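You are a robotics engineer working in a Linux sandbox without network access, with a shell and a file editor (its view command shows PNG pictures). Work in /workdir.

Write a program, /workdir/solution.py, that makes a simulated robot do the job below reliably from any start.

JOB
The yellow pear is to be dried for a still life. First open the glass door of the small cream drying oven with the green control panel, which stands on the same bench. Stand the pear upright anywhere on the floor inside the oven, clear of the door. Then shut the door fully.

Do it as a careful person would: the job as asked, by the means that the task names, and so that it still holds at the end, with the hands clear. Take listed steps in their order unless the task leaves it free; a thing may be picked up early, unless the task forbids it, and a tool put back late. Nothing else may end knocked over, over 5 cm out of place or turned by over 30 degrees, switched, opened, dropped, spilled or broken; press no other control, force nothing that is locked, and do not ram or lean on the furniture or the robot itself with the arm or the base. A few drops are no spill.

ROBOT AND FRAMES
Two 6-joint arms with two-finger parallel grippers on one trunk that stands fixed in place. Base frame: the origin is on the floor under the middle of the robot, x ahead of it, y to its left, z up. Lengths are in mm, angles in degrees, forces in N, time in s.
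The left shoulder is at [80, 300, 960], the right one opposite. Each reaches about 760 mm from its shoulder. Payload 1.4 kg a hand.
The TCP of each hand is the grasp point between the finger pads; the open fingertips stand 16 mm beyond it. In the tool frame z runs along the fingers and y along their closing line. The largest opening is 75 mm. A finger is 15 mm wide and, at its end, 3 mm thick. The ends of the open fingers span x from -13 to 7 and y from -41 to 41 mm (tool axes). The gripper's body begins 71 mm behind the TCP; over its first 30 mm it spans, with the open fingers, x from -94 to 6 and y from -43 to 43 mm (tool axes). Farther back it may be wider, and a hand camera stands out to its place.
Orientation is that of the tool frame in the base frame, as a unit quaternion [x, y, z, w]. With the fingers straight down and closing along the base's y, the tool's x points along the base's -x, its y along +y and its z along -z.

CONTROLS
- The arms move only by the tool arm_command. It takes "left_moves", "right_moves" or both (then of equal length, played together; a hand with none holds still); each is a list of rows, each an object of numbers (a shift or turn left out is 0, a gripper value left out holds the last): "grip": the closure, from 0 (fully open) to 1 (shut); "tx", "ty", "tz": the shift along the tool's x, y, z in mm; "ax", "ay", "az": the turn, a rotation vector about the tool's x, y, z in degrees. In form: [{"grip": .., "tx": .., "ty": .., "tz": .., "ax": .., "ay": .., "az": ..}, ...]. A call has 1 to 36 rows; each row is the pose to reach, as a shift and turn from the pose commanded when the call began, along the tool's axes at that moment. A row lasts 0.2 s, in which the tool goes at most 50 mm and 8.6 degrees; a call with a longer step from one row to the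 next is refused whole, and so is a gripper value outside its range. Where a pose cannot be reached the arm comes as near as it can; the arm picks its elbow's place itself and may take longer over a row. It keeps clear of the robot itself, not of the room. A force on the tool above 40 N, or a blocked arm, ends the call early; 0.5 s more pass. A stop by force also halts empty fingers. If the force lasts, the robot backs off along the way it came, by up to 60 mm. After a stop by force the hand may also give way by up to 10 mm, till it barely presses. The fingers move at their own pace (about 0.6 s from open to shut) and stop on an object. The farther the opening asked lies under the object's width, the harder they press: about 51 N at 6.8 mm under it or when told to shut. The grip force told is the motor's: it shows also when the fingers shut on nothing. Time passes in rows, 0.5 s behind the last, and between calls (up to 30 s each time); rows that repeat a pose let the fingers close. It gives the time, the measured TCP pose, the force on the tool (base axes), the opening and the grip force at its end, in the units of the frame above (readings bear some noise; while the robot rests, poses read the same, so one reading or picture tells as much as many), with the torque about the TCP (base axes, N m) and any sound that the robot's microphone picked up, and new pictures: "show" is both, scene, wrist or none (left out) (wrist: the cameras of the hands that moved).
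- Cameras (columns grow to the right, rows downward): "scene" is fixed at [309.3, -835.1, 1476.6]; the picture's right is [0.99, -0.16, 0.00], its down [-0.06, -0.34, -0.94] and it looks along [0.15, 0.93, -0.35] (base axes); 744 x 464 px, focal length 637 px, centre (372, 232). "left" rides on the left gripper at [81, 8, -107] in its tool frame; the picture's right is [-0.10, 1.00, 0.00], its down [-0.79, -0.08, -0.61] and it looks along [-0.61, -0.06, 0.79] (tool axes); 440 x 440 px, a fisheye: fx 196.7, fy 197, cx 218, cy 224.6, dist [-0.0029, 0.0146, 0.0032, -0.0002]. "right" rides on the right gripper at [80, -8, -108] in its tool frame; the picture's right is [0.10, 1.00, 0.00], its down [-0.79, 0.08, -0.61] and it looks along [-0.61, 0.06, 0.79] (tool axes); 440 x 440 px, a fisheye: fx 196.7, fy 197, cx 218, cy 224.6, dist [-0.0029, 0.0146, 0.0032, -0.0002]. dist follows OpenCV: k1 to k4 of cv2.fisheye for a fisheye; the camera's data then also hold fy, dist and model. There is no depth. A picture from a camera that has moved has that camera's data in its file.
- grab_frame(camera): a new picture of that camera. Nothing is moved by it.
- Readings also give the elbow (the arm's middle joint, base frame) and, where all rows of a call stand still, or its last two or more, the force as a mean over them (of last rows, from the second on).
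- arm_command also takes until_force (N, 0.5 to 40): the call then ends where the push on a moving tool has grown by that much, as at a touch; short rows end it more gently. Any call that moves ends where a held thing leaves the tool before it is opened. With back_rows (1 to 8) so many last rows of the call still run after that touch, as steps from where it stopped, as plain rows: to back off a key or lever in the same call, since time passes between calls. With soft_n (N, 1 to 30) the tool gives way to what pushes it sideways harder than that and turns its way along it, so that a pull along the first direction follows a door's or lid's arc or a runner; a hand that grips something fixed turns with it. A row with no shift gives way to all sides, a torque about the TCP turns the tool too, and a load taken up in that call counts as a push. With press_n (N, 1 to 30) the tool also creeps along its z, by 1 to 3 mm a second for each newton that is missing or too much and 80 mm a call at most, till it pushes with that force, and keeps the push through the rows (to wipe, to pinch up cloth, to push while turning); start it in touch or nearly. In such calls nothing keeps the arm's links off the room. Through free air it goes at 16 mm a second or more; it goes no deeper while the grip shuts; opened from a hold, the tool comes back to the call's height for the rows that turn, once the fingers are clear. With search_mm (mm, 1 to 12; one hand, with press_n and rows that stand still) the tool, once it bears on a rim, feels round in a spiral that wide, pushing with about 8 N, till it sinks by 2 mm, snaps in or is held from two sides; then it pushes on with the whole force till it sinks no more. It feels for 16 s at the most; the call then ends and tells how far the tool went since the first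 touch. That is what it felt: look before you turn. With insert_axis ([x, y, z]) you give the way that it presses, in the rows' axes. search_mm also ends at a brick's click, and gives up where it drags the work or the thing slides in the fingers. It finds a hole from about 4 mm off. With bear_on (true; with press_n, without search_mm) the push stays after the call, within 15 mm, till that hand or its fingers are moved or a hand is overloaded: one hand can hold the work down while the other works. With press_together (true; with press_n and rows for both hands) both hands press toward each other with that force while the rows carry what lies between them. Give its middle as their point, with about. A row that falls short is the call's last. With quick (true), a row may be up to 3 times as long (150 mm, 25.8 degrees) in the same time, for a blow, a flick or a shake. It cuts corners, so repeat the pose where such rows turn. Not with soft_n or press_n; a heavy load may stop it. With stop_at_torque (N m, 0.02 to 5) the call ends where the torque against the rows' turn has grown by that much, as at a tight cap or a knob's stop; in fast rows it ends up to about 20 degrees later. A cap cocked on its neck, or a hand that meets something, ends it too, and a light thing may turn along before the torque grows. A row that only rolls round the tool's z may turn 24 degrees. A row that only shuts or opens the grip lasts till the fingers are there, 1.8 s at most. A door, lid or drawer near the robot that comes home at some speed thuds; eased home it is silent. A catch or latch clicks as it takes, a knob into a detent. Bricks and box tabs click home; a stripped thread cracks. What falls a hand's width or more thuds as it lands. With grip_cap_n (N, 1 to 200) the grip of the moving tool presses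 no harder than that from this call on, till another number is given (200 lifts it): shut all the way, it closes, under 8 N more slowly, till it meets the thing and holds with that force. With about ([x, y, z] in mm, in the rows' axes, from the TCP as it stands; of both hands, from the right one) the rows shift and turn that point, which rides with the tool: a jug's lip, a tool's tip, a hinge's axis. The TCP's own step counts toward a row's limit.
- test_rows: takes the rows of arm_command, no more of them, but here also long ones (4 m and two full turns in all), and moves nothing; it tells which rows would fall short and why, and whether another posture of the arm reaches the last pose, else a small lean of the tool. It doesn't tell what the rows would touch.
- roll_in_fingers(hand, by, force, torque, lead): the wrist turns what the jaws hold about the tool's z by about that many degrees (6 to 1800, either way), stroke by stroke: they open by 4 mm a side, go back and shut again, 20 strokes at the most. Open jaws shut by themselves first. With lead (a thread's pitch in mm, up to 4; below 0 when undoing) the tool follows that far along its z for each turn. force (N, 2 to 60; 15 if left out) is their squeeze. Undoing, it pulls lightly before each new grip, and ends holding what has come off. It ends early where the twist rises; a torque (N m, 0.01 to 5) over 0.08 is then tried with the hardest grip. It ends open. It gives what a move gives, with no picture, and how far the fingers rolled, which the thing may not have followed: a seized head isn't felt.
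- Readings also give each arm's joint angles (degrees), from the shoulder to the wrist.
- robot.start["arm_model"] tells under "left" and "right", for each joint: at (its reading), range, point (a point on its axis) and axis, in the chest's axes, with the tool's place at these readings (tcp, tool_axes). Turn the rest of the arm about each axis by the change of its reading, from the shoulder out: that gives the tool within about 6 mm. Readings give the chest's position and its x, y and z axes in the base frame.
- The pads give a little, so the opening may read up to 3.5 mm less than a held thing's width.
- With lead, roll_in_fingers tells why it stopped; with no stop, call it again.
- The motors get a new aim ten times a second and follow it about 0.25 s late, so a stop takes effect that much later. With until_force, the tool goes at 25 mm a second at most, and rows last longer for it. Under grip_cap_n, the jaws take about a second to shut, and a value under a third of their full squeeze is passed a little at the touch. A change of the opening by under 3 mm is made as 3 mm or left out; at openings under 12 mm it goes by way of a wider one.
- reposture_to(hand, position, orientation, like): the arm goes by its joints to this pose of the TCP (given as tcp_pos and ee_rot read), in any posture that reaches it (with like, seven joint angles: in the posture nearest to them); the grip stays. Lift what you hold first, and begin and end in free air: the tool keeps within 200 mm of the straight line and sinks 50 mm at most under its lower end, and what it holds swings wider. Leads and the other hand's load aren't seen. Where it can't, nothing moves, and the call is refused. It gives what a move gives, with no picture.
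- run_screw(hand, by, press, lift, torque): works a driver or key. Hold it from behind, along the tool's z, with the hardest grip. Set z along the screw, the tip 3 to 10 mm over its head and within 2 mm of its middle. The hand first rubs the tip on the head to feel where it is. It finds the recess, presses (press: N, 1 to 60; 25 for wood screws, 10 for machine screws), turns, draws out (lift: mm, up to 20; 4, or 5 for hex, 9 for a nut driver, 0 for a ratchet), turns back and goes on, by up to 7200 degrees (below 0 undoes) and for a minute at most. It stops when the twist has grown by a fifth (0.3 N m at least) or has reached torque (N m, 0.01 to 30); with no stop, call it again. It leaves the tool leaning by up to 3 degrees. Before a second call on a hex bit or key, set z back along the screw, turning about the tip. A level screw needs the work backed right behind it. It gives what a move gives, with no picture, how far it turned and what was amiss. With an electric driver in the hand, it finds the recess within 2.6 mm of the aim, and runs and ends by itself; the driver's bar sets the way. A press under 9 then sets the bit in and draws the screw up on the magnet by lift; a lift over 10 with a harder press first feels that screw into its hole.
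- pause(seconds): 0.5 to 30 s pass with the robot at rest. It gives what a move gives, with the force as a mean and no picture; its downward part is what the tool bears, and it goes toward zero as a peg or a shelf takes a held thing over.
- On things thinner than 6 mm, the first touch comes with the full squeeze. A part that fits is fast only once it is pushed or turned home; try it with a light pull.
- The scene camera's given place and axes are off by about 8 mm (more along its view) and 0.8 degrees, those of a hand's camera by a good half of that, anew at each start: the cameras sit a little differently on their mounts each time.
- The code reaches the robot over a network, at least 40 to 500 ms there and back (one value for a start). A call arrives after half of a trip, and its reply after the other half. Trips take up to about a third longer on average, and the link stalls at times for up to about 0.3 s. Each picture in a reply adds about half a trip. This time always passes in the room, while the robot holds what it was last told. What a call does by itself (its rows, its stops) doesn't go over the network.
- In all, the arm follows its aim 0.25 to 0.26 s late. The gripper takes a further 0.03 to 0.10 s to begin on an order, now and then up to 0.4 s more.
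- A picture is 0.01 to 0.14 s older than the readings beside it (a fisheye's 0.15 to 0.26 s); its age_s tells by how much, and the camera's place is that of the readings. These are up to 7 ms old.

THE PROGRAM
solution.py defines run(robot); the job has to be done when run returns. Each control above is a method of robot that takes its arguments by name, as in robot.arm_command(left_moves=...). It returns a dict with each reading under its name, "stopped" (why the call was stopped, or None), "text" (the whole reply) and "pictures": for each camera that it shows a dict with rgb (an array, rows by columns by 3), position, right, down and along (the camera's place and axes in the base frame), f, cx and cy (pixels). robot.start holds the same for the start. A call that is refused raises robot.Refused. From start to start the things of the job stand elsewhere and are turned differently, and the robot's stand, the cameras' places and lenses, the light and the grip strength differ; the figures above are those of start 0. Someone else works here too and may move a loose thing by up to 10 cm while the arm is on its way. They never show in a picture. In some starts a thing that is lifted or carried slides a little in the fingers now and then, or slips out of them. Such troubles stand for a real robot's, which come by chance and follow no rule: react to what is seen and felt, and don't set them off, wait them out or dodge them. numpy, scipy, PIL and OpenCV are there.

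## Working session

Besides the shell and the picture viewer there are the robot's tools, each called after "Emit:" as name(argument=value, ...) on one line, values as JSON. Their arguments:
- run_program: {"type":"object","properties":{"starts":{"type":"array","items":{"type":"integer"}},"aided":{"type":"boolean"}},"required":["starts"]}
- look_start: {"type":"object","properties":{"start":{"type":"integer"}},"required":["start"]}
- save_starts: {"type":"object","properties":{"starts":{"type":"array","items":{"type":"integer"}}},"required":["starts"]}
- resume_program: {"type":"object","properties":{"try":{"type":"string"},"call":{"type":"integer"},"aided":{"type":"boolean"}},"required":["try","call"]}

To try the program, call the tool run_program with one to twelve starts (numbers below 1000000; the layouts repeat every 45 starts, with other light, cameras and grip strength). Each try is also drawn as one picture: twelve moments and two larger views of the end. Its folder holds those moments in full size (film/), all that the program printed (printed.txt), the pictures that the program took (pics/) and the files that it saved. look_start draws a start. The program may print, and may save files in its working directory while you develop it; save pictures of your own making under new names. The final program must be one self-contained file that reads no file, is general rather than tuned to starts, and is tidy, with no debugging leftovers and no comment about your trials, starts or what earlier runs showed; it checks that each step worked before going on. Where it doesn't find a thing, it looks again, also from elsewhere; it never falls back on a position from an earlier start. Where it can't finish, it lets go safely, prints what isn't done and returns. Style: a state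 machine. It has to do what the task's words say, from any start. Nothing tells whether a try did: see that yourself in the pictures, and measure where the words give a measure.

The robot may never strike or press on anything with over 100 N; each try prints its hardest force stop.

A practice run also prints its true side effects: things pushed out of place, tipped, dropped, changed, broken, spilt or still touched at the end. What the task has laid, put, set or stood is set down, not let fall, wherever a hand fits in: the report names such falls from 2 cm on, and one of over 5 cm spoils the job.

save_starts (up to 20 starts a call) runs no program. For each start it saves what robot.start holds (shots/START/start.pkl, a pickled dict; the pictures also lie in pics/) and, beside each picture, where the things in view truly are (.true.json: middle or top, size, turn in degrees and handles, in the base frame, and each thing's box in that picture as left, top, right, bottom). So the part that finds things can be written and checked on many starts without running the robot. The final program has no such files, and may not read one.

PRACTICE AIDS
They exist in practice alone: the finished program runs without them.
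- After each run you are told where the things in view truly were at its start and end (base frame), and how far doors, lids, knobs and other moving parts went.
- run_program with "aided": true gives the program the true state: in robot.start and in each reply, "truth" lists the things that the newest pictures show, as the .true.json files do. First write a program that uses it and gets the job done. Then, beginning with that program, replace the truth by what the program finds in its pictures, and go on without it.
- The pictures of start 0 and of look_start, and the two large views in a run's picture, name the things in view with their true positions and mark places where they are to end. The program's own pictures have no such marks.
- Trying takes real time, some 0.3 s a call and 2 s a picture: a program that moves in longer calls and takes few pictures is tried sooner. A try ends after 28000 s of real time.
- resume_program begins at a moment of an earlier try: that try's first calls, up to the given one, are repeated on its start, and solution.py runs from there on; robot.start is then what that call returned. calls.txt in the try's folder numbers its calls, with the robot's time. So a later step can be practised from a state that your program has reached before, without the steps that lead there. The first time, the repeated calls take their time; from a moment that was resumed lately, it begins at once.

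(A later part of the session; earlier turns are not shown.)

View /workdir/runs/023_start6/film.png

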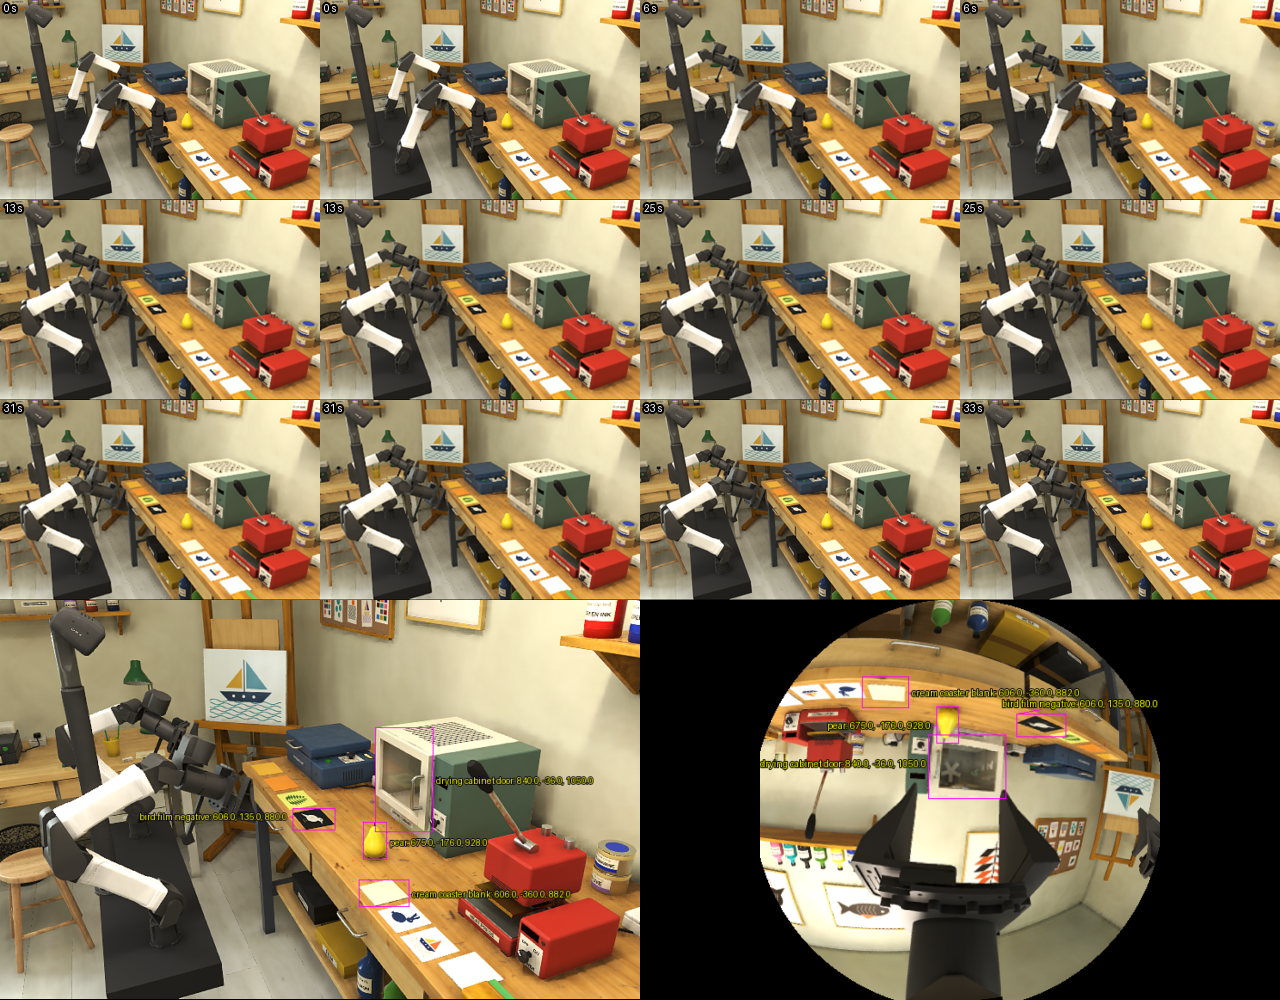

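Emit:
run_program(starts=[27510,738900,798121,998126,308699,833912,877615,359990,698426,563412,239153,379311])

```text
start 27510: the program ran to its end; ended at 278 s after 103 calls; force stops 0; side effects: none; picture: runs/034_start27510/film.png
truly, at the start (base frame, mm): drying cabinet door middle [690.0, 114.0, 1050.0], turned to 0.0 degrees (shut 0.0, open 115.0); pear middle [487.0, -52.0, 928.0], turned -125.0 degrees; hare transfer film middle [451.0, -325.0, 880.0], turned -90.0 degrees; bird film negative middle [456.0, 285.0, 880.0], turned -91.0 degrees; cream coaster blank middle [456.0, -210.0, 882.0], turned -90.0 degrees; boat transfer film middle [451.0, -435.0, 880.0], turned -90.0 degrees; cyanotype sheet middle [461.0, 460.0, 880.0], turned -90.0 degrees; white coaster blank middle [478.0, -548.0, 882.0], turned 0.0 degrees; plate bench left drawer middle [609.0, -158.0, 760.0], slid to 0.0 (shut 0.0, open 360.0); orange polymer plate middle [461.0, 640.0, 881.0], turned -88.0 degrees; heat press die middle [656.0, -450.0, 964.0], slid to 0.0 (shut 0.0, open 24.0); heat press power switch middle [576.0, -588.0, 920.0], turned to 0.0 degrees (shut 0.0, open 90.0); screen squeegee middle [458.0, -670.0, 891.0], turned -90.0 degrees; plate bench far left drawer middle [609.0, 527.0, 760.0], slid to 0.0 (shut 0.0, open 360.0); exposure unit start button middle [626.0, 550.0, 975.0], slid to -0.0 (shut 0.0, open 4.0); heat press middle [689.0, -492.0, 990.0], turned -90.0 degrees
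truly, at the end (base frame, mm): drying cabinet door middle [690.0, 114.0, 1050.0], turned to 0.0 degrees (shut 0.0, open 115.0); pear middle [757.0, 152.0, 979.0], turned -120.0 degrees; drying cabinet floor top [830.0, 120.0, 930.0], turned -90.0 degrees; cream coaster blank middle [456.0, -210.0, 882.0], turned -90.0 degrees; bird film negative middle [456.0, 285.0, 880.0], turned -91.0 degrees; hare transfer film middle [451.0, -325.0, 880.0], turned -90.0 degrees; boat transfer film middle [451.0, -435.0, 880.0], turned -90.0 degrees; cyanotype sheet middle [461.0, 460.0, 880.0], turned -90.0 degrees; heat press lever middle [593.0, -450.0, 1194.0], turned to -0.0 degrees (shut 0.0, open 42.0)
truly, parts that move: drying cabinet door turns from 0 (shut) to 115 (open) degrees: 0 at the start, 0 to 102.9 on the way, 0 at the end; plate bench left drawer slides from 0 (shut) to 360 (open) mm: 0 at the start, 0 to 0 on the way, 0 at the end; heat press die slides from 0 (shut) to 24 (open) mm: 0 at the start, 0 to 0 on the way, 0 at the end; heat press power switch turns from 0 (shut) to 90 (open) degrees: 0 at the start, 0 to 0 on the way, 0 at the end; plate bench far left drawer slides from 0 (shut) to 360 (open) mm: 0 at the start, 0 to 0 on the way, 0 at the end; exposure unit start button slides from 0 (shut) to 4 (open) mm: -0 at the start, -0 to -0 on the way, -0 at the end; drying cabinet power switch turns from 0 (shut) to 90 (open) degrees: 0 at the start, 0 to 0 on the way, 0 at the end; heat press lever turns from 0 (shut) to 42 (open) degrees: -0 at the start, -0 to -0 on the way, -0 at the end
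Setback in take_pear: the pear is elsewhere than it was seen before
Done: the pear stands in the oven and the door is shut.

start 738900: the program ran to its end; ended at 261 s after 97 calls; force stops 0; side effects: none; picture: runs/034_start738900/film.png
truly, at the start (base frame, mm): drying cabinet door middle [690.0, 114.0, 1050.0], turned to 0.0 degrees (shut 0.0, open 115.0); pear middle [546.0, 50.0, 928.0], turned 142.0 degrees; hare transfer film middle [451.0, -325.0, 880.0], turned -90.0 degrees; bird film negative middle [456.0, 285.0, 880.0], turned -91.0 degrees; cream coaster blank middle [456.0, -210.0, 882.0], turned -90.0 degrees; boat transfer film middle [451.0, -435.0, 880.0], turned -90.0 degrees; cyanotype sheet middle [461.0, 460.0, 880.0], turned -90.0 degrees; white coaster blank middle [478.0, -548.0, 882.0], turned 0.0 degrees; plate bench left drawer middle [609.0, -158.0, 760.0], slid to 0.0 (shut 0.0, open 360.0); orange polymer plate middle [461.0, 640.0, 881.0], turned -88.0 degrees; heat press die middle [656.0, -450.0, 964.0], slid to 0.0 (shut 0.0, open 24.0); heat press power switch middle [576.0, -588.0, 920.0], turned to 0.0 degrees (shut 0.0, open 90.0); plate bench far left drawer middle [609.0, 527.0, 760.0], slid to 0.0 (shut 0.0, open 360.0); screen squeegee middle [458.0, -670.0, 891.0], turned -90.0 degrees; exposure unit start button middle [626.0, 550.0, 975.0], slid to -0.0 (shut 0.0, open 4.0); heat press middle [689.0, -492.0, 990.0], turned -90.0 degrees
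truly, at the end (base frame, mm): drying cabinet door middle [690.0, 114.0, 1050.0], turned to 0.0 degrees (shut 0.0, open 115.0); pear middle [755.0, 172.0, 979.0], turned 142.0 degrees; drying cabinet floor top [830.0, 120.0, 930.0], turned -90.0 degrees; cream coaster blank middle [456.0, -210.0, 882.0], turned -90.0 degrees; bird film negative middle [456.0, 285.0, 880.0], turned -91.0 degrees; hare transfer film middle [451.0, -325.0, 880.0], turned -90.0 degrees; boat transfer film middle [451.0, -435.0, 880.0], turned -90.0 degrees; cyanotype sheet middle [461.0, 460.0, 880.0], turned -90.0 degrees; heat press lever middle [593.0, -450.0, 1194.0], turned to -0.0 degrees (shut 0.0, open 42.0)
truly, parts that move: drying cabinet door turns from 0 (shut) to 115 (open) degrees: 0 at the start, 0 to 108.2 on the way, 0 at the end; plate bench left drawer slides from 0 (shut) to 360 (open) mm: 0 at the start, 0 to 0 on the way, 0 at the end; heat press die slides from 0 (shut) to 24 (open) mm: 0 at the start, 0 to 0 on the way, 0 at the end; heat press power switch turns from 0 (shut) to 90 (open) degrees: 0 at the start, 0 to 0 on the way, 0 at the end; plate bench far left drawer slides from 0 (shut) to 360 (open) mm: 0 at the start, 0 to 0 on the way, 0 at the end; exposure unit start button slides from 0 (shut) to 4 (open) mm: -0 at the start, -0 to -0 on the way, -0 at the end; drying cabinet power switch turns from 0 (shut) to 90 (open) degrees: 0 at the start, 0 to 0 on the way, 0 at the end; heat press lever turns from 0 (shut) to 42 (open) degrees: -0 at the start, -0 to -0 on the way, -0 at the end
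Done: the pear stands in the oven and the door is shut.

start 798121: the program ran to its end; ended at 265 s after 100 calls; force stops 0; side effects: none; picture: runs/034_start798121/film.png
truly, at the start (base frame, mm): drying cabinet door middle [690.0, -286.0, 1050.0], turned to 0.0 degrees (shut 0.0, open 115.0); pear middle [516.0, -441.0, 928.0], turned 155.0 degrees; orange polymer plate middle [461.0, 240.0, 881.0], turned -88.0 degrees; yellow polymer plate middle [461.0, 420.0, 881.0], turned -90.0 degrees; bird film negative middle [456.0, -115.0, 880.0], turned -91.0 degrees; cyanotype sheet middle [461.0, 60.0, 880.0], turned -90.0 degrees; cream coaster blank middle [456.0, -610.0, 882.0], turned -90.0 degrees; exposure unit start button middle [626.0, 150.0, 975.0], slid to -0.0 (shut 0.0, open 4.0); plate bench far left drawer middle [609.0, 127.0, 760.0], slid to 0.0 (shut 0.0, open 360.0); exposure unit middle [706.0, 300.0, 925.0], turned -90.0 degrees; plate bench left drawer middle [609.0, -558.0, 760.0], slid to 0.0 (shut 0.0, open 360.0); exposure unit lid middle [705.0, 351.0, 995.0], turned to -0.0 degrees (shut 0.0, open 92.0); drying cabinet power switch middle [685.0, -485.0, 980.0], turned to 0.0 degrees (shut 0.0, open 90.0); hare transfer film middle [451.0, -725.0, 880.0], turned -90.0 degrees
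truly, at the end (base frame, mm): drying cabinet door middle [690.0, -286.0, 1050.0], turned to 0.0 degrees (shut 0.0, open 115.0); pear middle [769.0, -287.0, 979.0], turned 176.0 degrees; drying cabinet floor top [830.0, -280.0, 930.0], turned -90.0 degrees; cyanotype sheet middle [461.0, 60.0, 880.0], turned -90.0 degrees; orange polymer plate middle [461.0, 240.0, 881.0], turned -88.0 degrees; bird film negative middle [456.0, -115.0, 880.0], turned -91.0 degrees; cream coaster blank middle [456.0, -610.0, 882.0], turned -90.0 degrees; exposure unit start button middle [626.0, 150.0, 975.0], slid to -0.0 (shut 0.0, open 4.0)
truly, parts that move: drying cabinet door turns from 0 (shut) to 115 (open) degrees: 0 at the start, 0 to 85.5 on the way, 0 at the end; exposure unit start button slides from 0 (shut) to 4 (open) mm: -0 at the start, -0 to -0 on the way, -0 at the end; plate bench far left drawer slides from 0 (shut) to 360 (open) mm: 0 at the start, 0 to 0 on the way, 0 at the end; plate bench left drawer slides from 0 (shut) to 360 (open) mm: 0 at the start, 0 to 0 on the way, 0 at the end; exposure unit lid turns from 0 (shut) to 92 (open) degrees: -0 at the start, -0 to -0 on the way, -0 at the end; drying cabinet power switch turns from 0 (shut) to 90 (open) degrees: 0 at the start, 0 to 0 on the way, 0 at the end; heat press die slides from 0 (shut) to 24 (open) mm: 0 at the start, 0 to 0 on the way, 0 at the end; drying cabinet fan turns from 0 (shut) to 360 (open) degrees: -0 at the start, -0 to -0 on the way, -0 at the end
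Done: the pear stands in the oven and the door is shut.

start 998126: the program ran to its end; ended at 263 s after 96 calls; force stops 0; side effects: none; picture: runs/034_start998126/film.png
truly, at the start (base frame, mm): drying cabinet door middle [690.0, 114.0, 1050.0], turned to 0.0 degrees (shut 0.0, open 115.0); pear middle [511.0, -109.0, 928.0], turned 78.0 degrees; hare transfer film middle [451.0, -325.0, 880.0], turned -90.0 degrees; bird film negative middle [456.0, 285.0, 880.0], turned -91.0 degrees; cream coaster blank middle [456.0, -210.0, 882.0], turned -90.0 degrees; boat transfer film middle [451.0, -435.0, 880.0], turned -90.0 degrees; cyanotype sheet middle [461.0, 460.0, 880.0], turned -90.0 degrees; white coaster blank middle [478.0, -548.0, 882.0], turned 0.0 degrees; plate bench left drawer middle [609.0, -158.0, 760.0], slid to 0.0 (shut 0.0, open 360.0); orange polymer plate middle [461.0, 640.0, 881.0], turned -88.0 degrees; heat press die middle [656.0, -450.0, 964.0], slid to 0.0 (shut 0.0, open 24.0); plate bench far left drawer middle [609.0, 527.0, 760.0], slid to 0.0 (shut 0.0, open 360.0); heat press power switch middle [576.0, -588.0, 920.0], turned to 0.0 degrees (shut 0.0, open 90.0); screen squeegee middle [458.0, -670.0, 891.0], turned -90.0 degrees; exposure unit start button middle [626.0, 550.0, 975.0], slid to -0.0 (shut 0.0, open 4.0); heat press middle [689.0, -492.0, 990.0], turned -90.0 degrees
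truly, at the end (base frame, mm): drying cabinet door middle [690.0, 114.0, 1050.0], turned to 0.0 degrees (shut 0.0, open 115.0); pear middle [772.0, 133.0, 979.0], turned 98.0 degrees; drying cabinet floor top [830.0, 120.0, 930.0], turned -90.0 degrees; bird film negative middle [456.0, 285.0, 880.0], turned -91.0 degrees; cream coaster blank middle [456.0, -210.0, 882.0], turned -90.0 degrees; hare transfer film middle [451.0, -325.0, 880.0], turned -90.0 degrees; cyanotype sheet middle [461.0, 460.0, 880.0], turned -90.0 degrees; boat transfer film middle [451.0, -435.0, 880.0], turned -90.0 degrees; heat press lever middle [593.0, -450.0, 1194.0], turned to -0.0 degrees (shut 0.0, open 42.0)
truly, parts that move: drying cabinet door turns from 0 (shut) to 115 (open) degrees: 0 at the start, 0 to 103.1 on the way, 0 at the end; plate bench left drawer slides from 0 (shut) to 360 (open) mm: 0 at the start, 0 to 0 on the way, 0 at the end; heat press die slides from 0 (shut) to 24 (open) mm: 0 at the start, 0 to 0 on the way, 0 at the end; plate bench far left drawer slides from 0 (shut) to 360 (open) mm: 0 at the start, 0 to 0 on the way, 0 at the end; heat press power switch turns from 0 (shut) to 90 (open) degrees: 0 at the start, 0 to 0 on the way, 0 at the end; exposure unit start button slides from 0 (shut) to 4 (open) mm: -0 at the start, -0 to -0 on the way, -0 at the end; drying cabinet power switch turns from 0 (shut) to 90 (open) degrees: 0 at the start, 0 to 0 on the way, 0 at the end; heat press lever turns from 0 (shut) to 42 (open) degrees: -0 at the start, -0 to -0 on the way, -0 at the end
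Done: the pear stands in the oven and the door is shut.

start 308699: the program ran to its end; ended at 296 s after 96 calls; force stops 0; side effects: none; picture: runs/034_start308699/film.png
truly, at the start (base frame, mm): drying cabinet door middle [690.0, 114.0, 1050.0], turned to 0.0 degrees (shut 0.0, open 115.0); pear middle [453.0, 26.0, 928.0], turned 120.0 degrees; hare transfer film middle [451.0, -325.0, 880.0], turned -90.0 degrees; bird film negative middle [456.0, 285.0, 880.0], turned -91.0 degrees; cream coaster blank middle [456.0, -210.0, 882.0], turned -90.0 degrees; boat transfer film middle [451.0, -435.0, 880.0], turned -90.0 degrees; cyanotype sheet middle [461.0, 460.0, 880.0], turned -90.0 degrees; white coaster blank middle [478.0, -548.0, 882.0], turned 0.0 degrees; plate bench left drawer middle [609.0, -158.0, 760.0], slid to 0.0 (shut 0.0, open 360.0); orange polymer plate middle [461.0, 640.0, 881.0], turned -88.0 degrees; heat press die middle [656.0, -450.0, 964.0], slid to 0.0 (shut 0.0, open 24.0); heat press power switch middle [576.0, -588.0, 920.0], turned to 0.0 degrees (shut 0.0, open 90.0); plate bench far left drawer middle [609.0, 527.0, 760.0], slid to 0.0 (shut 0.0, open 360.0); screen squeegee middle [458.0, -670.0, 891.0], turned -90.0 degrees; exposure unit start button middle [626.0, 550.0, 975.0], slid to -0.0 (shut 0.0, open 4.0); heat press middle [689.0, -492.0, 990.0], turned -90.0 degrees
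truly, at the end (base frame, mm): drying cabinet door middle [690.0, 114.0, 1050.0], turned to 0.0 degrees (shut 0.0, open 115.0); pear middle [779.0, 155.0, 979.0], turned 125.0 degrees; drying cabinet floor top [830.0, 120.0, 930.0], turned -90.0 degrees; cream coaster blank middle [456.0, -210.0, 882.0], turned -90.0 degrees; bird film negative middle [456.0, 285.0, 880.0], turned -91.0 degrees; hare transfer film middle [451.0, -325.0, 880.0], turned -90.0 degrees; boat transfer film middle [451.0, -435.0, 880.0], turned -90.0 degrees; cyanotype sheet middle [461.0, 460.0, 880.0], turned -90.0 degrees; heat press lever middle [593.0, -450.0, 1194.0], turned to -0.0 degrees (shut 0.0, open 42.0)
truly, parts that move: drying cabinet door turns from 0 (shut) to 115 (open) degrees: 0 at the start, 0 to 103.5 on the way, 0 at the end; plate bench left drawer slides from 0 (shut) to 360 (open) mm: 0 at the start, 0 to 0 on the way, 0 at the end; heat press die slides from 0 (shut) to 24 (open) mm: 0 at the start, 0 to 0 on the way, 0 at the end; heat press power switch turns from 0 (shut) to 90 (open) degrees: 0 at the start, 0 to 0 on the way, 0 at the end; plate bench far left drawer slides from 0 (shut) to 360 (open) mm: 0 at the start, 0 to 0 on the way, 0 at the end; exposure unit start button slides from 0 (shut) to 4 (open) mm: -0 at the start, -0 to -0 on the way, -0 at the end; drying cabinet power switch turns from 0 (shut) to 90 (open) degrees: 0 at the start, 0 to 0 on the way, 0 at the end; heat press lever turns from 0 (shut) to 42 (open) degrees: -0 at the start, -0 to -0 on the way, -0 at the end
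Done: the pear stands in the oven and the door is shut.

start 833912: the program ran to its end; ended at 254 s after 83 calls; force stops 0; side effects: none; picture: runs/034_start833912/film.png
truly, at the start (base frame, mm): drying cabinet door middle [690.0, 64.0, 1050.0], turned to 0.0 degrees (shut 0.0, open 115.0); pear middle [430.0, -63.0, 928.0], turned 178.0 degrees; cream coaster blank middle [456.0, -260.0, 882.0], turned -90.0 degrees; hare transfer film middle [451.0, -375.0, 880.0], turned -90.0 degrees; bird film negative middle [456.0, 235.0, 880.0], turned -91.0 degrees; cyanotype sheet middle [461.0, 410.0, 880.0], turned -90.0 degrees; boat transfer film middle [451.0, -485.0, 880.0], turned -90.0 degrees; orange polymer plate middle [461.0, 590.0, 881.0], turned -88.0 degrees; plate bench left drawer middle [609.0, -208.0, 760.0], slid to 0.0 (shut 0.0, open 360.0); white coaster blank middle [478.0, -598.0, 882.0], turned 0.0 degrees; plate bench far left drawer middle [609.0, 477.0, 760.0], slid to 0.0 (shut 0.0, open 360.0); exposure unit start button middle [626.0, 500.0, 975.0], slid to -0.0 (shut 0.0, open 4.0); heat press die middle [656.0, -500.0, 964.0], slid to 0.0 (shut 0.0, open 24.0); drying cabinet power switch middle [685.0, -135.0, 980.0], turned to 0.0 degrees (shut 0.0, open 90.0); heat press power switch middle [576.0, -638.0, 920.0], turned to 0.0 degrees (shut 0.0, open 90.0); screen squeegee middle [458.0, -720.0, 891.0], turned -90.0 degrees
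truly, at the end (base frame, mm): drying cabinet door middle [690.0, 64.0, 1050.0], turned to 0.0 degrees (shut 0.0, open 115.0); pear middle [763.0, 102.0, 979.0], turned -160.0 degrees; drying cabinet floor top [830.0, 70.0, 930.0], turned -90.0 degrees; cream coaster blank middle [456.0, -260.0, 882.0], turned -90.0 degrees; bird film negative middle [456.0, 235.0, 880.0], turned -91.0 degrees; hare transfer film middle [451.0, -375.0, 880.0], turned -90.0 degrees; cyanotype sheet middle [461.0, 410.0, 880.0], turned -90.0 degrees; boat transfer film middle [451.0, -485.0, 880.0], turned -90.0 degrees; drying cabinet power switch middle [685.0, -135.0, 980.0], turned to 0.0 degrees (shut 0.0, open 90.0)
truly, parts that move: drying cabinet door turns from 0 (shut) to 115 (open) degrees: 0 at the start, 0 to 108 on the way, 0 at the end; plate bench left drawer slides from 0 (shut) to 360 (open) mm: 0 at the start, 0 to 0 on the way, 0 at the end; plate bench far left drawer slides from 0 (shut) to 360 (open) mm: 0 at the start, 0 to 0 on the way, 0 at the end; exposure unit start button slides from 0 (shut) to 4 (open) mm: -0 at the start, -0 to -0 on the way, -0 at the end; heat press die slides from 0 (shut) to 24 (open) mm: 0 at the start, 0 to 0 on the way, 0 at the end; drying cabinet power switch turns from 0 (shut) to 90 (open) degrees: 0 at the start, 0 to 0 on the way, 0 at the end; heat press power switch turns from 0 (shut) to 90 (open) degrees: 0 at the start, 0 to 0 on the way, 0 at the end; heat press lever turns from 0 (shut) to 42 (open) degrees: -0 at the start, -0 to -0 on the way, -0 at the end
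Setback in take_pear: the pear is elsewhere than it was seen before
Done: the pear stands in the oven and the door is shut.

start 877615: the program ran to its end; ended at 396 s after 129 calls; force stops 0; side effects: none; picture: runs/034_start877615/film.png
truly, at the start (base frame, mm): drying cabinet door middle [690.0, 114.0, 1050.0], turned to 0.0 degrees (shut 0.0, open 115.0); pear middle [594.0, -44.0, 928.0], turned -120.0 degrees; hare transfer film middle [451.0, -325.0, 880.0], turned -90.0 degrees; bird film negative middle [456.0, 285.0, 880.0], turned -91.0 degrees; cream coaster blank middle [456.0, -210.0, 882.0], turned -90.0 degrees; boat transfer film middle [451.0, -435.0, 880.0], turned -90.0 degrees; cyanotype sheet middle [461.0, 460.0, 880.0], turned -90.0 degrees; white coaster blank middle [478.0, -548.0, 882.0], turned 0.0 degrees; plate bench left drawer middle [609.0, -158.0, 760.0], slid to 0.0 (shut 0.0, open 360.0); orange polymer plate middle [461.0, 640.0, 881.0], turned -88.0 degrees; heat press die middle [656.0, -450.0, 964.0], slid to 0.0 (shut 0.0, open 24.0); heat press power switch middle [576.0, -588.0, 920.0], turned to 0.0 degrees (shut 0.0, open 90.0); screen squeegee middle [458.0, -670.0, 891.0], turned -90.0 degrees; plate bench far left drawer middle [609.0, 527.0, 760.0], slid to 0.0 (shut 0.0, open 360.0); exposure unit start button middle [626.0, 550.0, 975.0], slid to -0.0 (shut 0.0, open 4.0); heat press middle [689.0, -492.0, 990.0], turned -90.0 degrees
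truly, at the end (base frame, mm): drying cabinet door middle [690.0, 114.0, 1050.0], turned to 0.0 degrees (shut 0.0, open 115.0); pear middle [767.0, 131.0, 979.0], turned -108.0 degrees; drying cabinet floor top [830.0, 120.0, 930.0], turned -90.0 degrees; cream coaster blank middle [456.0, -210.0, 882.0], turned -90.0 degrees; bird film negative middle [456.0, 285.0, 880.0], turned -91.0 degrees; hare transfer film middle [451.0, -325.0, 880.0], turned -90.0 degrees; boat transfer film middle [451.0, -435.0, 880.0], turned -90.0 degrees; cyanotype sheet middle [461.0, 460.0, 880.0], turned -90.0 degrees; heat press lever middle [593.0, -450.0, 1194.0], turned to -0.0 degrees (shut 0.0, open 42.0)
truly, parts that move: drying cabinet door turns from 0 (shut) to 115 (open) degrees: 0 at the start, 0 to 103.9 on the way, 0 at the end; plate bench left drawer slides from 0 (shut) to 360 (open) mm: 0 at the start, 0 to 0 on the way, 0 at the end; heat press die slides from 0 (shut) to 24 (open) mm: 0 at the start, 0 to 0 on the way, 0 at the end; heat press power switch turns from 0 (shut) to 90 (open) degrees: 0 at the start, 0 to 0 on the way, 0 at the end; plate bench far left drawer slides from 0 (shut) to 360 (open) mm: 0 at the start, 0 to 0 on the way, 0 at the end; exposure unit start button slides from 0 (shut) to 4 (open) mm: -0 at the start, -0 to -0 on the way, -0 at the end; drying cabinet power switch turns from 0 (shut) to 90 (open) degrees: 0 at the start, 0 to 0 on the way, 0 at the end; heat press lever turns from 0 (shut) to 42 (open) degrees: -0 at the start, -0 to -0 on the way, -0 at the end
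Setback in take_pear: the pear is elsewhere than it was seen before
Done: the pear stands in the oven and the door is shut.

start 359990: the program ran to its end; ended at 217 s after 71 calls; force stops 0; side effects: none; picture: runs/034_start359990/film.png
truly, at the start (base frame, mm): drying cabinet door middle [690.0, 114.0, 1050.0], turned to 0.0 degrees (shut 0.0, open 115.0); pear middle [474.0, -80.0, 928.0], turned 20.0 degrees; hare transfer film middle [451.0, -325.0, 880.0], turned -90.0 degrees; bird film negative middle [456.0, 285.0, 880.0], turned -91.0 degrees; cream coaster blank middle [456.0, -210.0, 882.0], turned -90.0 degrees; boat transfer film middle [451.0, -435.0, 880.0], turned -90.0 degrees; cyanotype sheet middle [461.0, 460.0, 880.0], turned -90.0 degrees; white coaster blank middle [478.0, -548.0, 882.0], turned 0.0 degrees; plate bench left drawer middle [609.0, -158.0, 760.0], slid to 0.0 (shut 0.0, open 360.0); orange polymer plate middle [461.0, 640.0, 881.0], turned -88.0 degrees; heat press die middle [656.0, -450.0, 964.0], slid to 0.0 (shut 0.0, open 24.0); heat press power switch middle [576.0, -588.0, 920.0], turned to 0.0 degrees (shut 0.0, open 90.0); plate bench far left drawer middle [609.0, 527.0, 760.0], slid to 0.0 (shut 0.0, open 360.0); screen squeegee middle [458.0, -670.0, 891.0], turned -90.0 degrees; exposure unit start button middle [626.0, 550.0, 975.0], slid to -0.0 (shut 0.0, open 4.0); heat press middle [689.0, -492.0, 990.0], turned -90.0 degrees
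truly, at the end (base frame, mm): drying cabinet door middle [690.0, 114.0, 1050.0], turned to 0.0 degrees (shut 0.0, open 115.0); pear middle [781.0, 130.0, 979.0], turned 20.0 degrees; drying cabinet floor top [830.0, 120.0, 930.0], turned -90.0 degrees; bird film negative middle [456.0, 285.0, 880.0], turned -91.0 degrees; cream coaster blank middle [456.0, -210.0, 882.0], turned -90.0 degrees; hare transfer film middle [451.0, -325.0, 880.0], turned -90.0 degrees; cyanotype sheet middle [461.0, 460.0, 880.0], turned -90.0 degrees; boat transfer film middle [451.0, -435.0, 880.0], turned -90.0 degrees; heat press lever middle [593.0, -450.0, 1194.0], turned to -0.0 degrees (shut 0.0, open 42.0)
truly, parts that move: drying cabinet door turns from 0 (shut) to 115 (open) degrees: 0 at the start, 0 to 102.4 on the way, 0 at the end; plate bench left drawer slides from 0 (shut) to 360 (open) mm: 0 at the start, 0 to 0 on the way, 0 at the end; heat press die slides from 0 (shut) to 24 (open) mm: 0 at the start, 0 to 0 on the way, 0 at the end; heat press power switch turns from 0 (shut) to 90 (open) degrees: 0 at the start, 0 to 0 on the way, 0 at the end; plate bench far left drawer slides from 0 (shut) to 360 (open) mm: 0 at the start, 0 to 0 on the way, 0 at the end; exposure unit start button slides from 0 (shut) to 4 (open) mm: -0 at the start, -0 to -0 on the way, -0 at the end; drying cabinet power switch turns from 0 (shut) to 90 (open) degrees: 0 at the start, 0 to 0 on the way, 0 at the end; heat press lever turns from 0 (shut) to 42 (open) degrees: -0 at the start, -0 to -0 on the way, -0 at the end
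Done: the pear stands in the oven and the door is shut.

start 698426: the program ran to its end; ended at 270 s after 92 calls; force stops 0; side effects: none; picture: runs/034_start698426/film.png
truly, at the start (base frame, mm): drying cabinet door middle [690.0, 114.0, 1050.0], turned to 0.0 degrees (shut 0.0, open 115.0); pear middle [511.0, -109.0, 928.0], turned 78.0 degrees; hare transfer film middle [451.0, -325.0, 880.0], turned -90.0 degrees; bird film negative middle [456.0, 285.0, 880.0], turned -91.0 degrees; cream coaster blank middle [456.0, -210.0, 882.0], turned -90.0 degrees; boat transfer film middle [451.0, -435.0, 880.0], turned -90.0 degrees; cyanotype sheet middle [461.0, 460.0, 880.0], turned -90.0 degrees; white coaster blank middle [478.0, -548.0, 882.0], turned 0.0 degrees; plate bench left drawer middle [609.0, -158.0, 760.0], slid to 0.0 (shut 0.0, open 360.0); orange polymer plate middle [461.0, 640.0, 881.0], turned -88.0 degrees; heat press die middle [656.0, -450.0, 964.0], slid to 0.0 (shut 0.0, open 24.0); heat press power switch middle [576.0, -588.0, 920.0], turned to 0.0 degrees (shut 0.0, open 90.0); plate bench far left drawer middle [609.0, 527.0, 760.0], slid to 0.0 (shut 0.0, open 360.0); screen squeegee middle [458.0, -670.0, 891.0], turned -90.0 degrees; exposure unit start button middle [626.0, 550.0, 975.0], slid to -0.0 (shut 0.0, open 4.0); heat press middle [689.0, -492.0, 990.0], turned -90.0 degrees
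truly, at the end (base frame, mm): drying cabinet door middle [690.0, 114.0, 1050.0], turned to 0.0 degrees (shut 0.0, open 115.0); pear middle [774.0, 135.0, 979.0], turned 108.0 degrees; drying cabinet floor top [830.0, 120.0, 930.0], turned -90.0 degrees; bird film negative middle [456.0, 285.0, 880.0], turned -91.0 degrees; cream coaster blank middle [456.0, -210.0, 882.0], turned -90.0 degrees; hare transfer film middle [451.0, -325.0, 880.0], turned -90.0 degrees; cyanotype sheet middle [461.0, 460.0, 880.0], turned -90.0 degrees; boat transfer film middle [451.0, -435.0, 880.0], turned -90.0 degrees; heat press lever middle [593.0, -450.0, 1194.0], turned to -0.0 degrees (shut 0.0, open 42.0)
truly, parts that move: drying cabinet door turns from 0 (shut) to 115 (open) degrees: 0 at the start, 0 to 102.9 on the way, 0 at the end; plate bench left drawer slides from 0 (shut) to 360 (open) mm: 0 at the start, 0 to 0 on the way, 0 at the end; heat press die slides from 0 (shut) to 24 (open) mm: 0 at the start, 0 to 0 on the way, 0 at the end; heat press power switch turns from 0 (shut) to 90 (open) degrees: 0 at the start, 0 to 0 on the way, 0 at the end; plate bench far left drawer slides from 0 (shut) to 360 (open) mm: 0 at the start, 0 to 0 on the way, 0 at the end; exposure unit start button slides from 0 (shut) to 4 (open) mm: -0 at the start, -0 to -0 on the way, -0 at the end; drying cabinet power switch turns from 0 (shut) to 90 (open) degrees: 0 at the start, 0 to 0 on the way, 0 at the end; heat press lever turns from 0 (shut) to 42 (open) degrees: -0 at the start, -0 to -0 on the way, -0 at the end
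Done: the pear stands in the oven and the door is shut.

start 563412: the program ran to its end; ended at 268 s after 96 calls; force stops 0; side effects: none; picture: runs/034_start563412/film.png
truly, at the start (base frame, mm): drying cabinet door middle [690.0, 114.0, 1050.0], turned to 0.0 degrees (shut 0.0, open 115.0); pear middle [586.0, -56.0, 928.0], turned -91.0 degrees; hare transfer film middle [451.0, -325.0, 880.0], turned -90.0 degrees; bird film negative middle [456.0, 285.0, 880.0], turned -91.0 degrees; cream coaster blank middle [456.0, -210.0, 882.0], turned -90.0 degrees; boat transfer film middle [451.0, -435.0, 880.0], turned -90.0 degrees; cyanotype sheet middle [461.0, 460.0, 880.0], turned -90.0 degrees; white coaster blank middle [478.0, -548.0, 882.0], turned 0.0 degrees; plate bench left drawer middle [609.0, -158.0, 760.0], slid to 0.0 (shut 0.0, open 360.0); orange polymer plate middle [461.0, 640.0, 881.0], turned -88.0 degrees; heat press die middle [656.0, -450.0, 964.0], slid to 0.0 (shut 0.0, open 24.0); heat press power switch middle [576.0, -588.0, 920.0], turned to 0.0 degrees (shut 0.0, open 90.0); screen squeegee middle [458.0, -670.0, 891.0], turned -90.0 degrees; plate bench far left drawer middle [609.0, 527.0, 760.0], slid to 0.0 (shut 0.0, open 360.0); exposure unit start button middle [626.0, 550.0, 975.0], slid to -0.0 (shut 0.0, open 4.0); heat press middle [689.0, -492.0, 990.0], turned -90.0 degrees
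truly, at the end (base frame, mm): drying cabinet door middle [690.0, 114.0, 1050.0], turned to 0.0 degrees (shut 0.0, open 115.0); pear middle [757.0, 153.0, 979.0], turned -90.0 degrees; drying cabinet floor top [830.0, 120.0, 930.0], turned -90.0 degrees; cream coaster blank middle [456.0, -210.0, 882.0], turned -90.0 degrees; hare transfer film middle [451.0, -325.0, 880.0], turned -90.0 degrees; bird film negative middle [456.0, 285.0, 880.0], turned -91.0 degrees; boat transfer film middle [451.0, -435.0, 880.0], turned -90.0 degrees; cyanotype sheet middle [461.0, 460.0, 880.0], turned -90.0 degrees; heat press lever middle [593.0, -450.0, 1194.0], turned to -0.0 degrees (shut 0.0, open 42.0)
truly, parts that move: drying cabinet door turns from 0 (shut) to 115 (open) degrees: 0 at the start, 0 to 103.3 on the way, 0 at the end; plate bench left drawer slides from 0 (shut) to 360 (open) mm: 0 at the start, 0 to 0 on the way, 0 at the end; heat press die slides from 0 (shut) to 24 (open) mm: 0 at the start, 0 to 0 on the way, 0 at the end; heat press power switch turns from 0 (shut) to 90 (open) degrees: 0 at the start, 0 to 0 on the way, 0 at the end; plate bench far left drawer slides from 0 (shut) to 360 (open) mm: 0 at the start, 0 to 0 on the way, 0 at the end; exposure unit start button slides from 0 (shut) to 4 (open) mm: -0 at the start, -0 to -0 on the way, -0 at the end; drying cabinet power switch turns from 0 (shut) to 90 (open) degrees: 0 at the start, 0 to 0 on the way, 0 at the end; heat press lever turns from 0 (shut) to 42 (open) degrees: -0 at the start, -0 to -0 on the way, -0 at the end
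Done: the pear stands in the oven and the door is shut.

start 239153: the program ran to its end; ended at 218 s after 72 calls; force stops 0; side effects: none; picture: runs/034_start239153/film.png
truly, at the start (base frame, mm): drying cabinet door middle [690.0, 114.0, 1050.0], turned to 0.0 degrees (shut 0.0, open 115.0); pear middle [429.0, -93.0, 928.0], turned -61.0 degrees; hare transfer film middle [451.0, -325.0, 880.0], turned -90.0 degrees; bird film negative middle [456.0, 285.0, 880.0], turned -91.0 degrees; cream coaster blank middle [456.0, -210.0, 882.0], turned -90.0 degrees; boat transfer film middle [451.0, -435.0, 880.0], turned -90.0 degrees; cyanotype sheet middle [461.0, 460.0, 880.0], turned -90.0 degrees; white coaster blank middle [478.0, -548.0, 882.0], turned 0.0 degrees; plate bench left drawer middle [609.0, -158.0, 760.0], slid to 0.0 (shut 0.0, open 360.0); orange polymer plate middle [461.0, 640.0, 881.0], turned -88.0 degrees; heat press die middle [656.0, -450.0, 964.0], slid to 0.0 (shut 0.0, open 24.0); heat press power switch middle [576.0, -588.0, 920.0], turned to 0.0 degrees (shut 0.0, open 90.0); screen squeegee middle [458.0, -670.0, 891.0], turned -90.0 degrees; plate bench far left drawer middle [609.0, 527.0, 760.0], slid to 0.0 (shut 0.0, open 360.0); exposure unit start button middle [626.0, 550.0, 975.0], slid to -0.0 (shut 0.0, open 4.0); heat press middle [689.0, -492.0, 990.0], turned -90.0 degrees
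truly, at the end (base frame, mm): drying cabinet door middle [690.0, 114.0, 1050.0], turned to 0.0 degrees (shut 0.0, open 115.0); pear middle [757.0, 175.0, 979.0], turned -34.0 degrees; drying cabinet floor top [830.0, 120.0, 930.0], turned -90.0 degrees; cream coaster blank middle [456.0, -210.0, 882.0], turned -90.0 degrees; bird film negative middle [456.0, 285.0, 880.0], turned -91.0 degrees; hare transfer film middle [451.0, -325.0, 880.0], turned -90.0 degrees; boat transfer film middle [451.0, -435.0, 880.0], turned -90.0 degrees; cyanotype sheet middle [461.0, 460.0, 880.0], turned -90.0 degrees; heat press lever middle [593.0, -450.0, 1194.0], turned to -0.0 degrees (shut 0.0, open 42.0)
truly, parts that move: drying cabinet door turns from 0 (shut) to 115 (open) degrees: 0 at the start, 0 to 103.3 on the way, 0 at the end; plate bench left drawer slides from 0 (shut) to 360 (open) mm: 0 at the start, 0 to 0 on the way, 0 at the end; heat press die slides from 0 (shut) to 24 (open) mm: 0 at the start, 0 to 0 on the way, 0 at the end; heat press power switch turns from 0 (shut) to 90 (open) degrees: 0 at the start, 0 to 0 on the way, 0 at the end; plate bench far left drawer slides from 0 (shut) to 360 (open) mm: 0 at the start, 0 to 0 on the way, 0 at the end; exposure unit start button slides from 0 (shut) to 4 (open) mm: -0 at the start, -0 to -0 on the way, -0 at the end; drying cabinet power switch turns from 0 (shut) to 90 (open) degrees: 0 at the start, 0 to 0 on the way, 0 at the end; heat press lever turns from 0 (shut) to 42 (open) degrees: -0 at the start, -0 to -0 on the way, -0 at the end
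Done: the pear stands in the oven and the door is shut.

start 379311: the program ran to its end; ended at 31 s after 12 calls; force stops 0; side effects: none; picture: runs/034_start379311/film.png
truly, at the start (base frame, mm): drying cabinet door middle [840.0, -36.0, 1050.0], turned to 0.0 degrees (shut 0.0, open 115.0); pear middle [675.0, -176.0, 928.0], turned -125.0 degrees; cyanotype sheet middle [611.0, 310.0, 880.0], turned -90.0 degrees; cream coaster blank middle [606.0, -360.0, 882.0], turned -90.0 degrees; bird film negative middle [606.0, 135.0, 880.0], turned -91.0 degrees; hare transfer film middle [601.0, -475.0, 880.0], turned -90.0 degrees; orange polymer plate middle [611.0, 490.0, 881.0], turned -88.0 degrees; boat transfer film middle [601.0, -585.0, 880.0], turned -90.0 degrees; plate bench left drawer middle [759.0, -308.0, 760.0], slid to 0.0 (shut 0.0, open 360.0); plate bench far left drawer middle [759.0, 377.0, 760.0], slid to 0.0 (shut 0.0, open 360.0); exposure unit start button middle [776.0, 400.0, 975.0], slid to -0.0 (shut 0.0, open 4.0); yellow polymer plate middle [611.0, 670.0, 881.0], turned -90.0 degrees
truly, at the end (base frame, mm): drying cabinet door middle [840.0, -36.0, 1050.0], turned to 0.0 degrees (shut 0.0, open 115.0); pear middle [675.0, -176.0, 928.0], turned -125.0 degrees; cream coaster blank middle [606.0, -360.0, 882.0], turned -90.0 degrees; bird film negative middle [606.0, 135.0, 880.0], turned -91.0 degrees
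truly, parts that move: drying cabinet door turns from 0 (shut) to 115 (open) degrees: 0 at the start, 0 to 0 on the way, 0 at the end; plate bench left drawer slides from 0 (shut) to 360 (open) mm: 0 at the start, 0 to 0 on the way, 0 at the end; plate bench far left drawer slides from 0 (shut) to 360 (open) mm: 0 at the start, 0 to 0 on the way, 0 at the end; exposure unit start button slides from 0 (shut) to 4 (open) mm: -0 at the start, -0 to -0 on the way, -0 at the end
Not done, as neither arm reaches into the oven: the pear doesn't stand in the oven.
```

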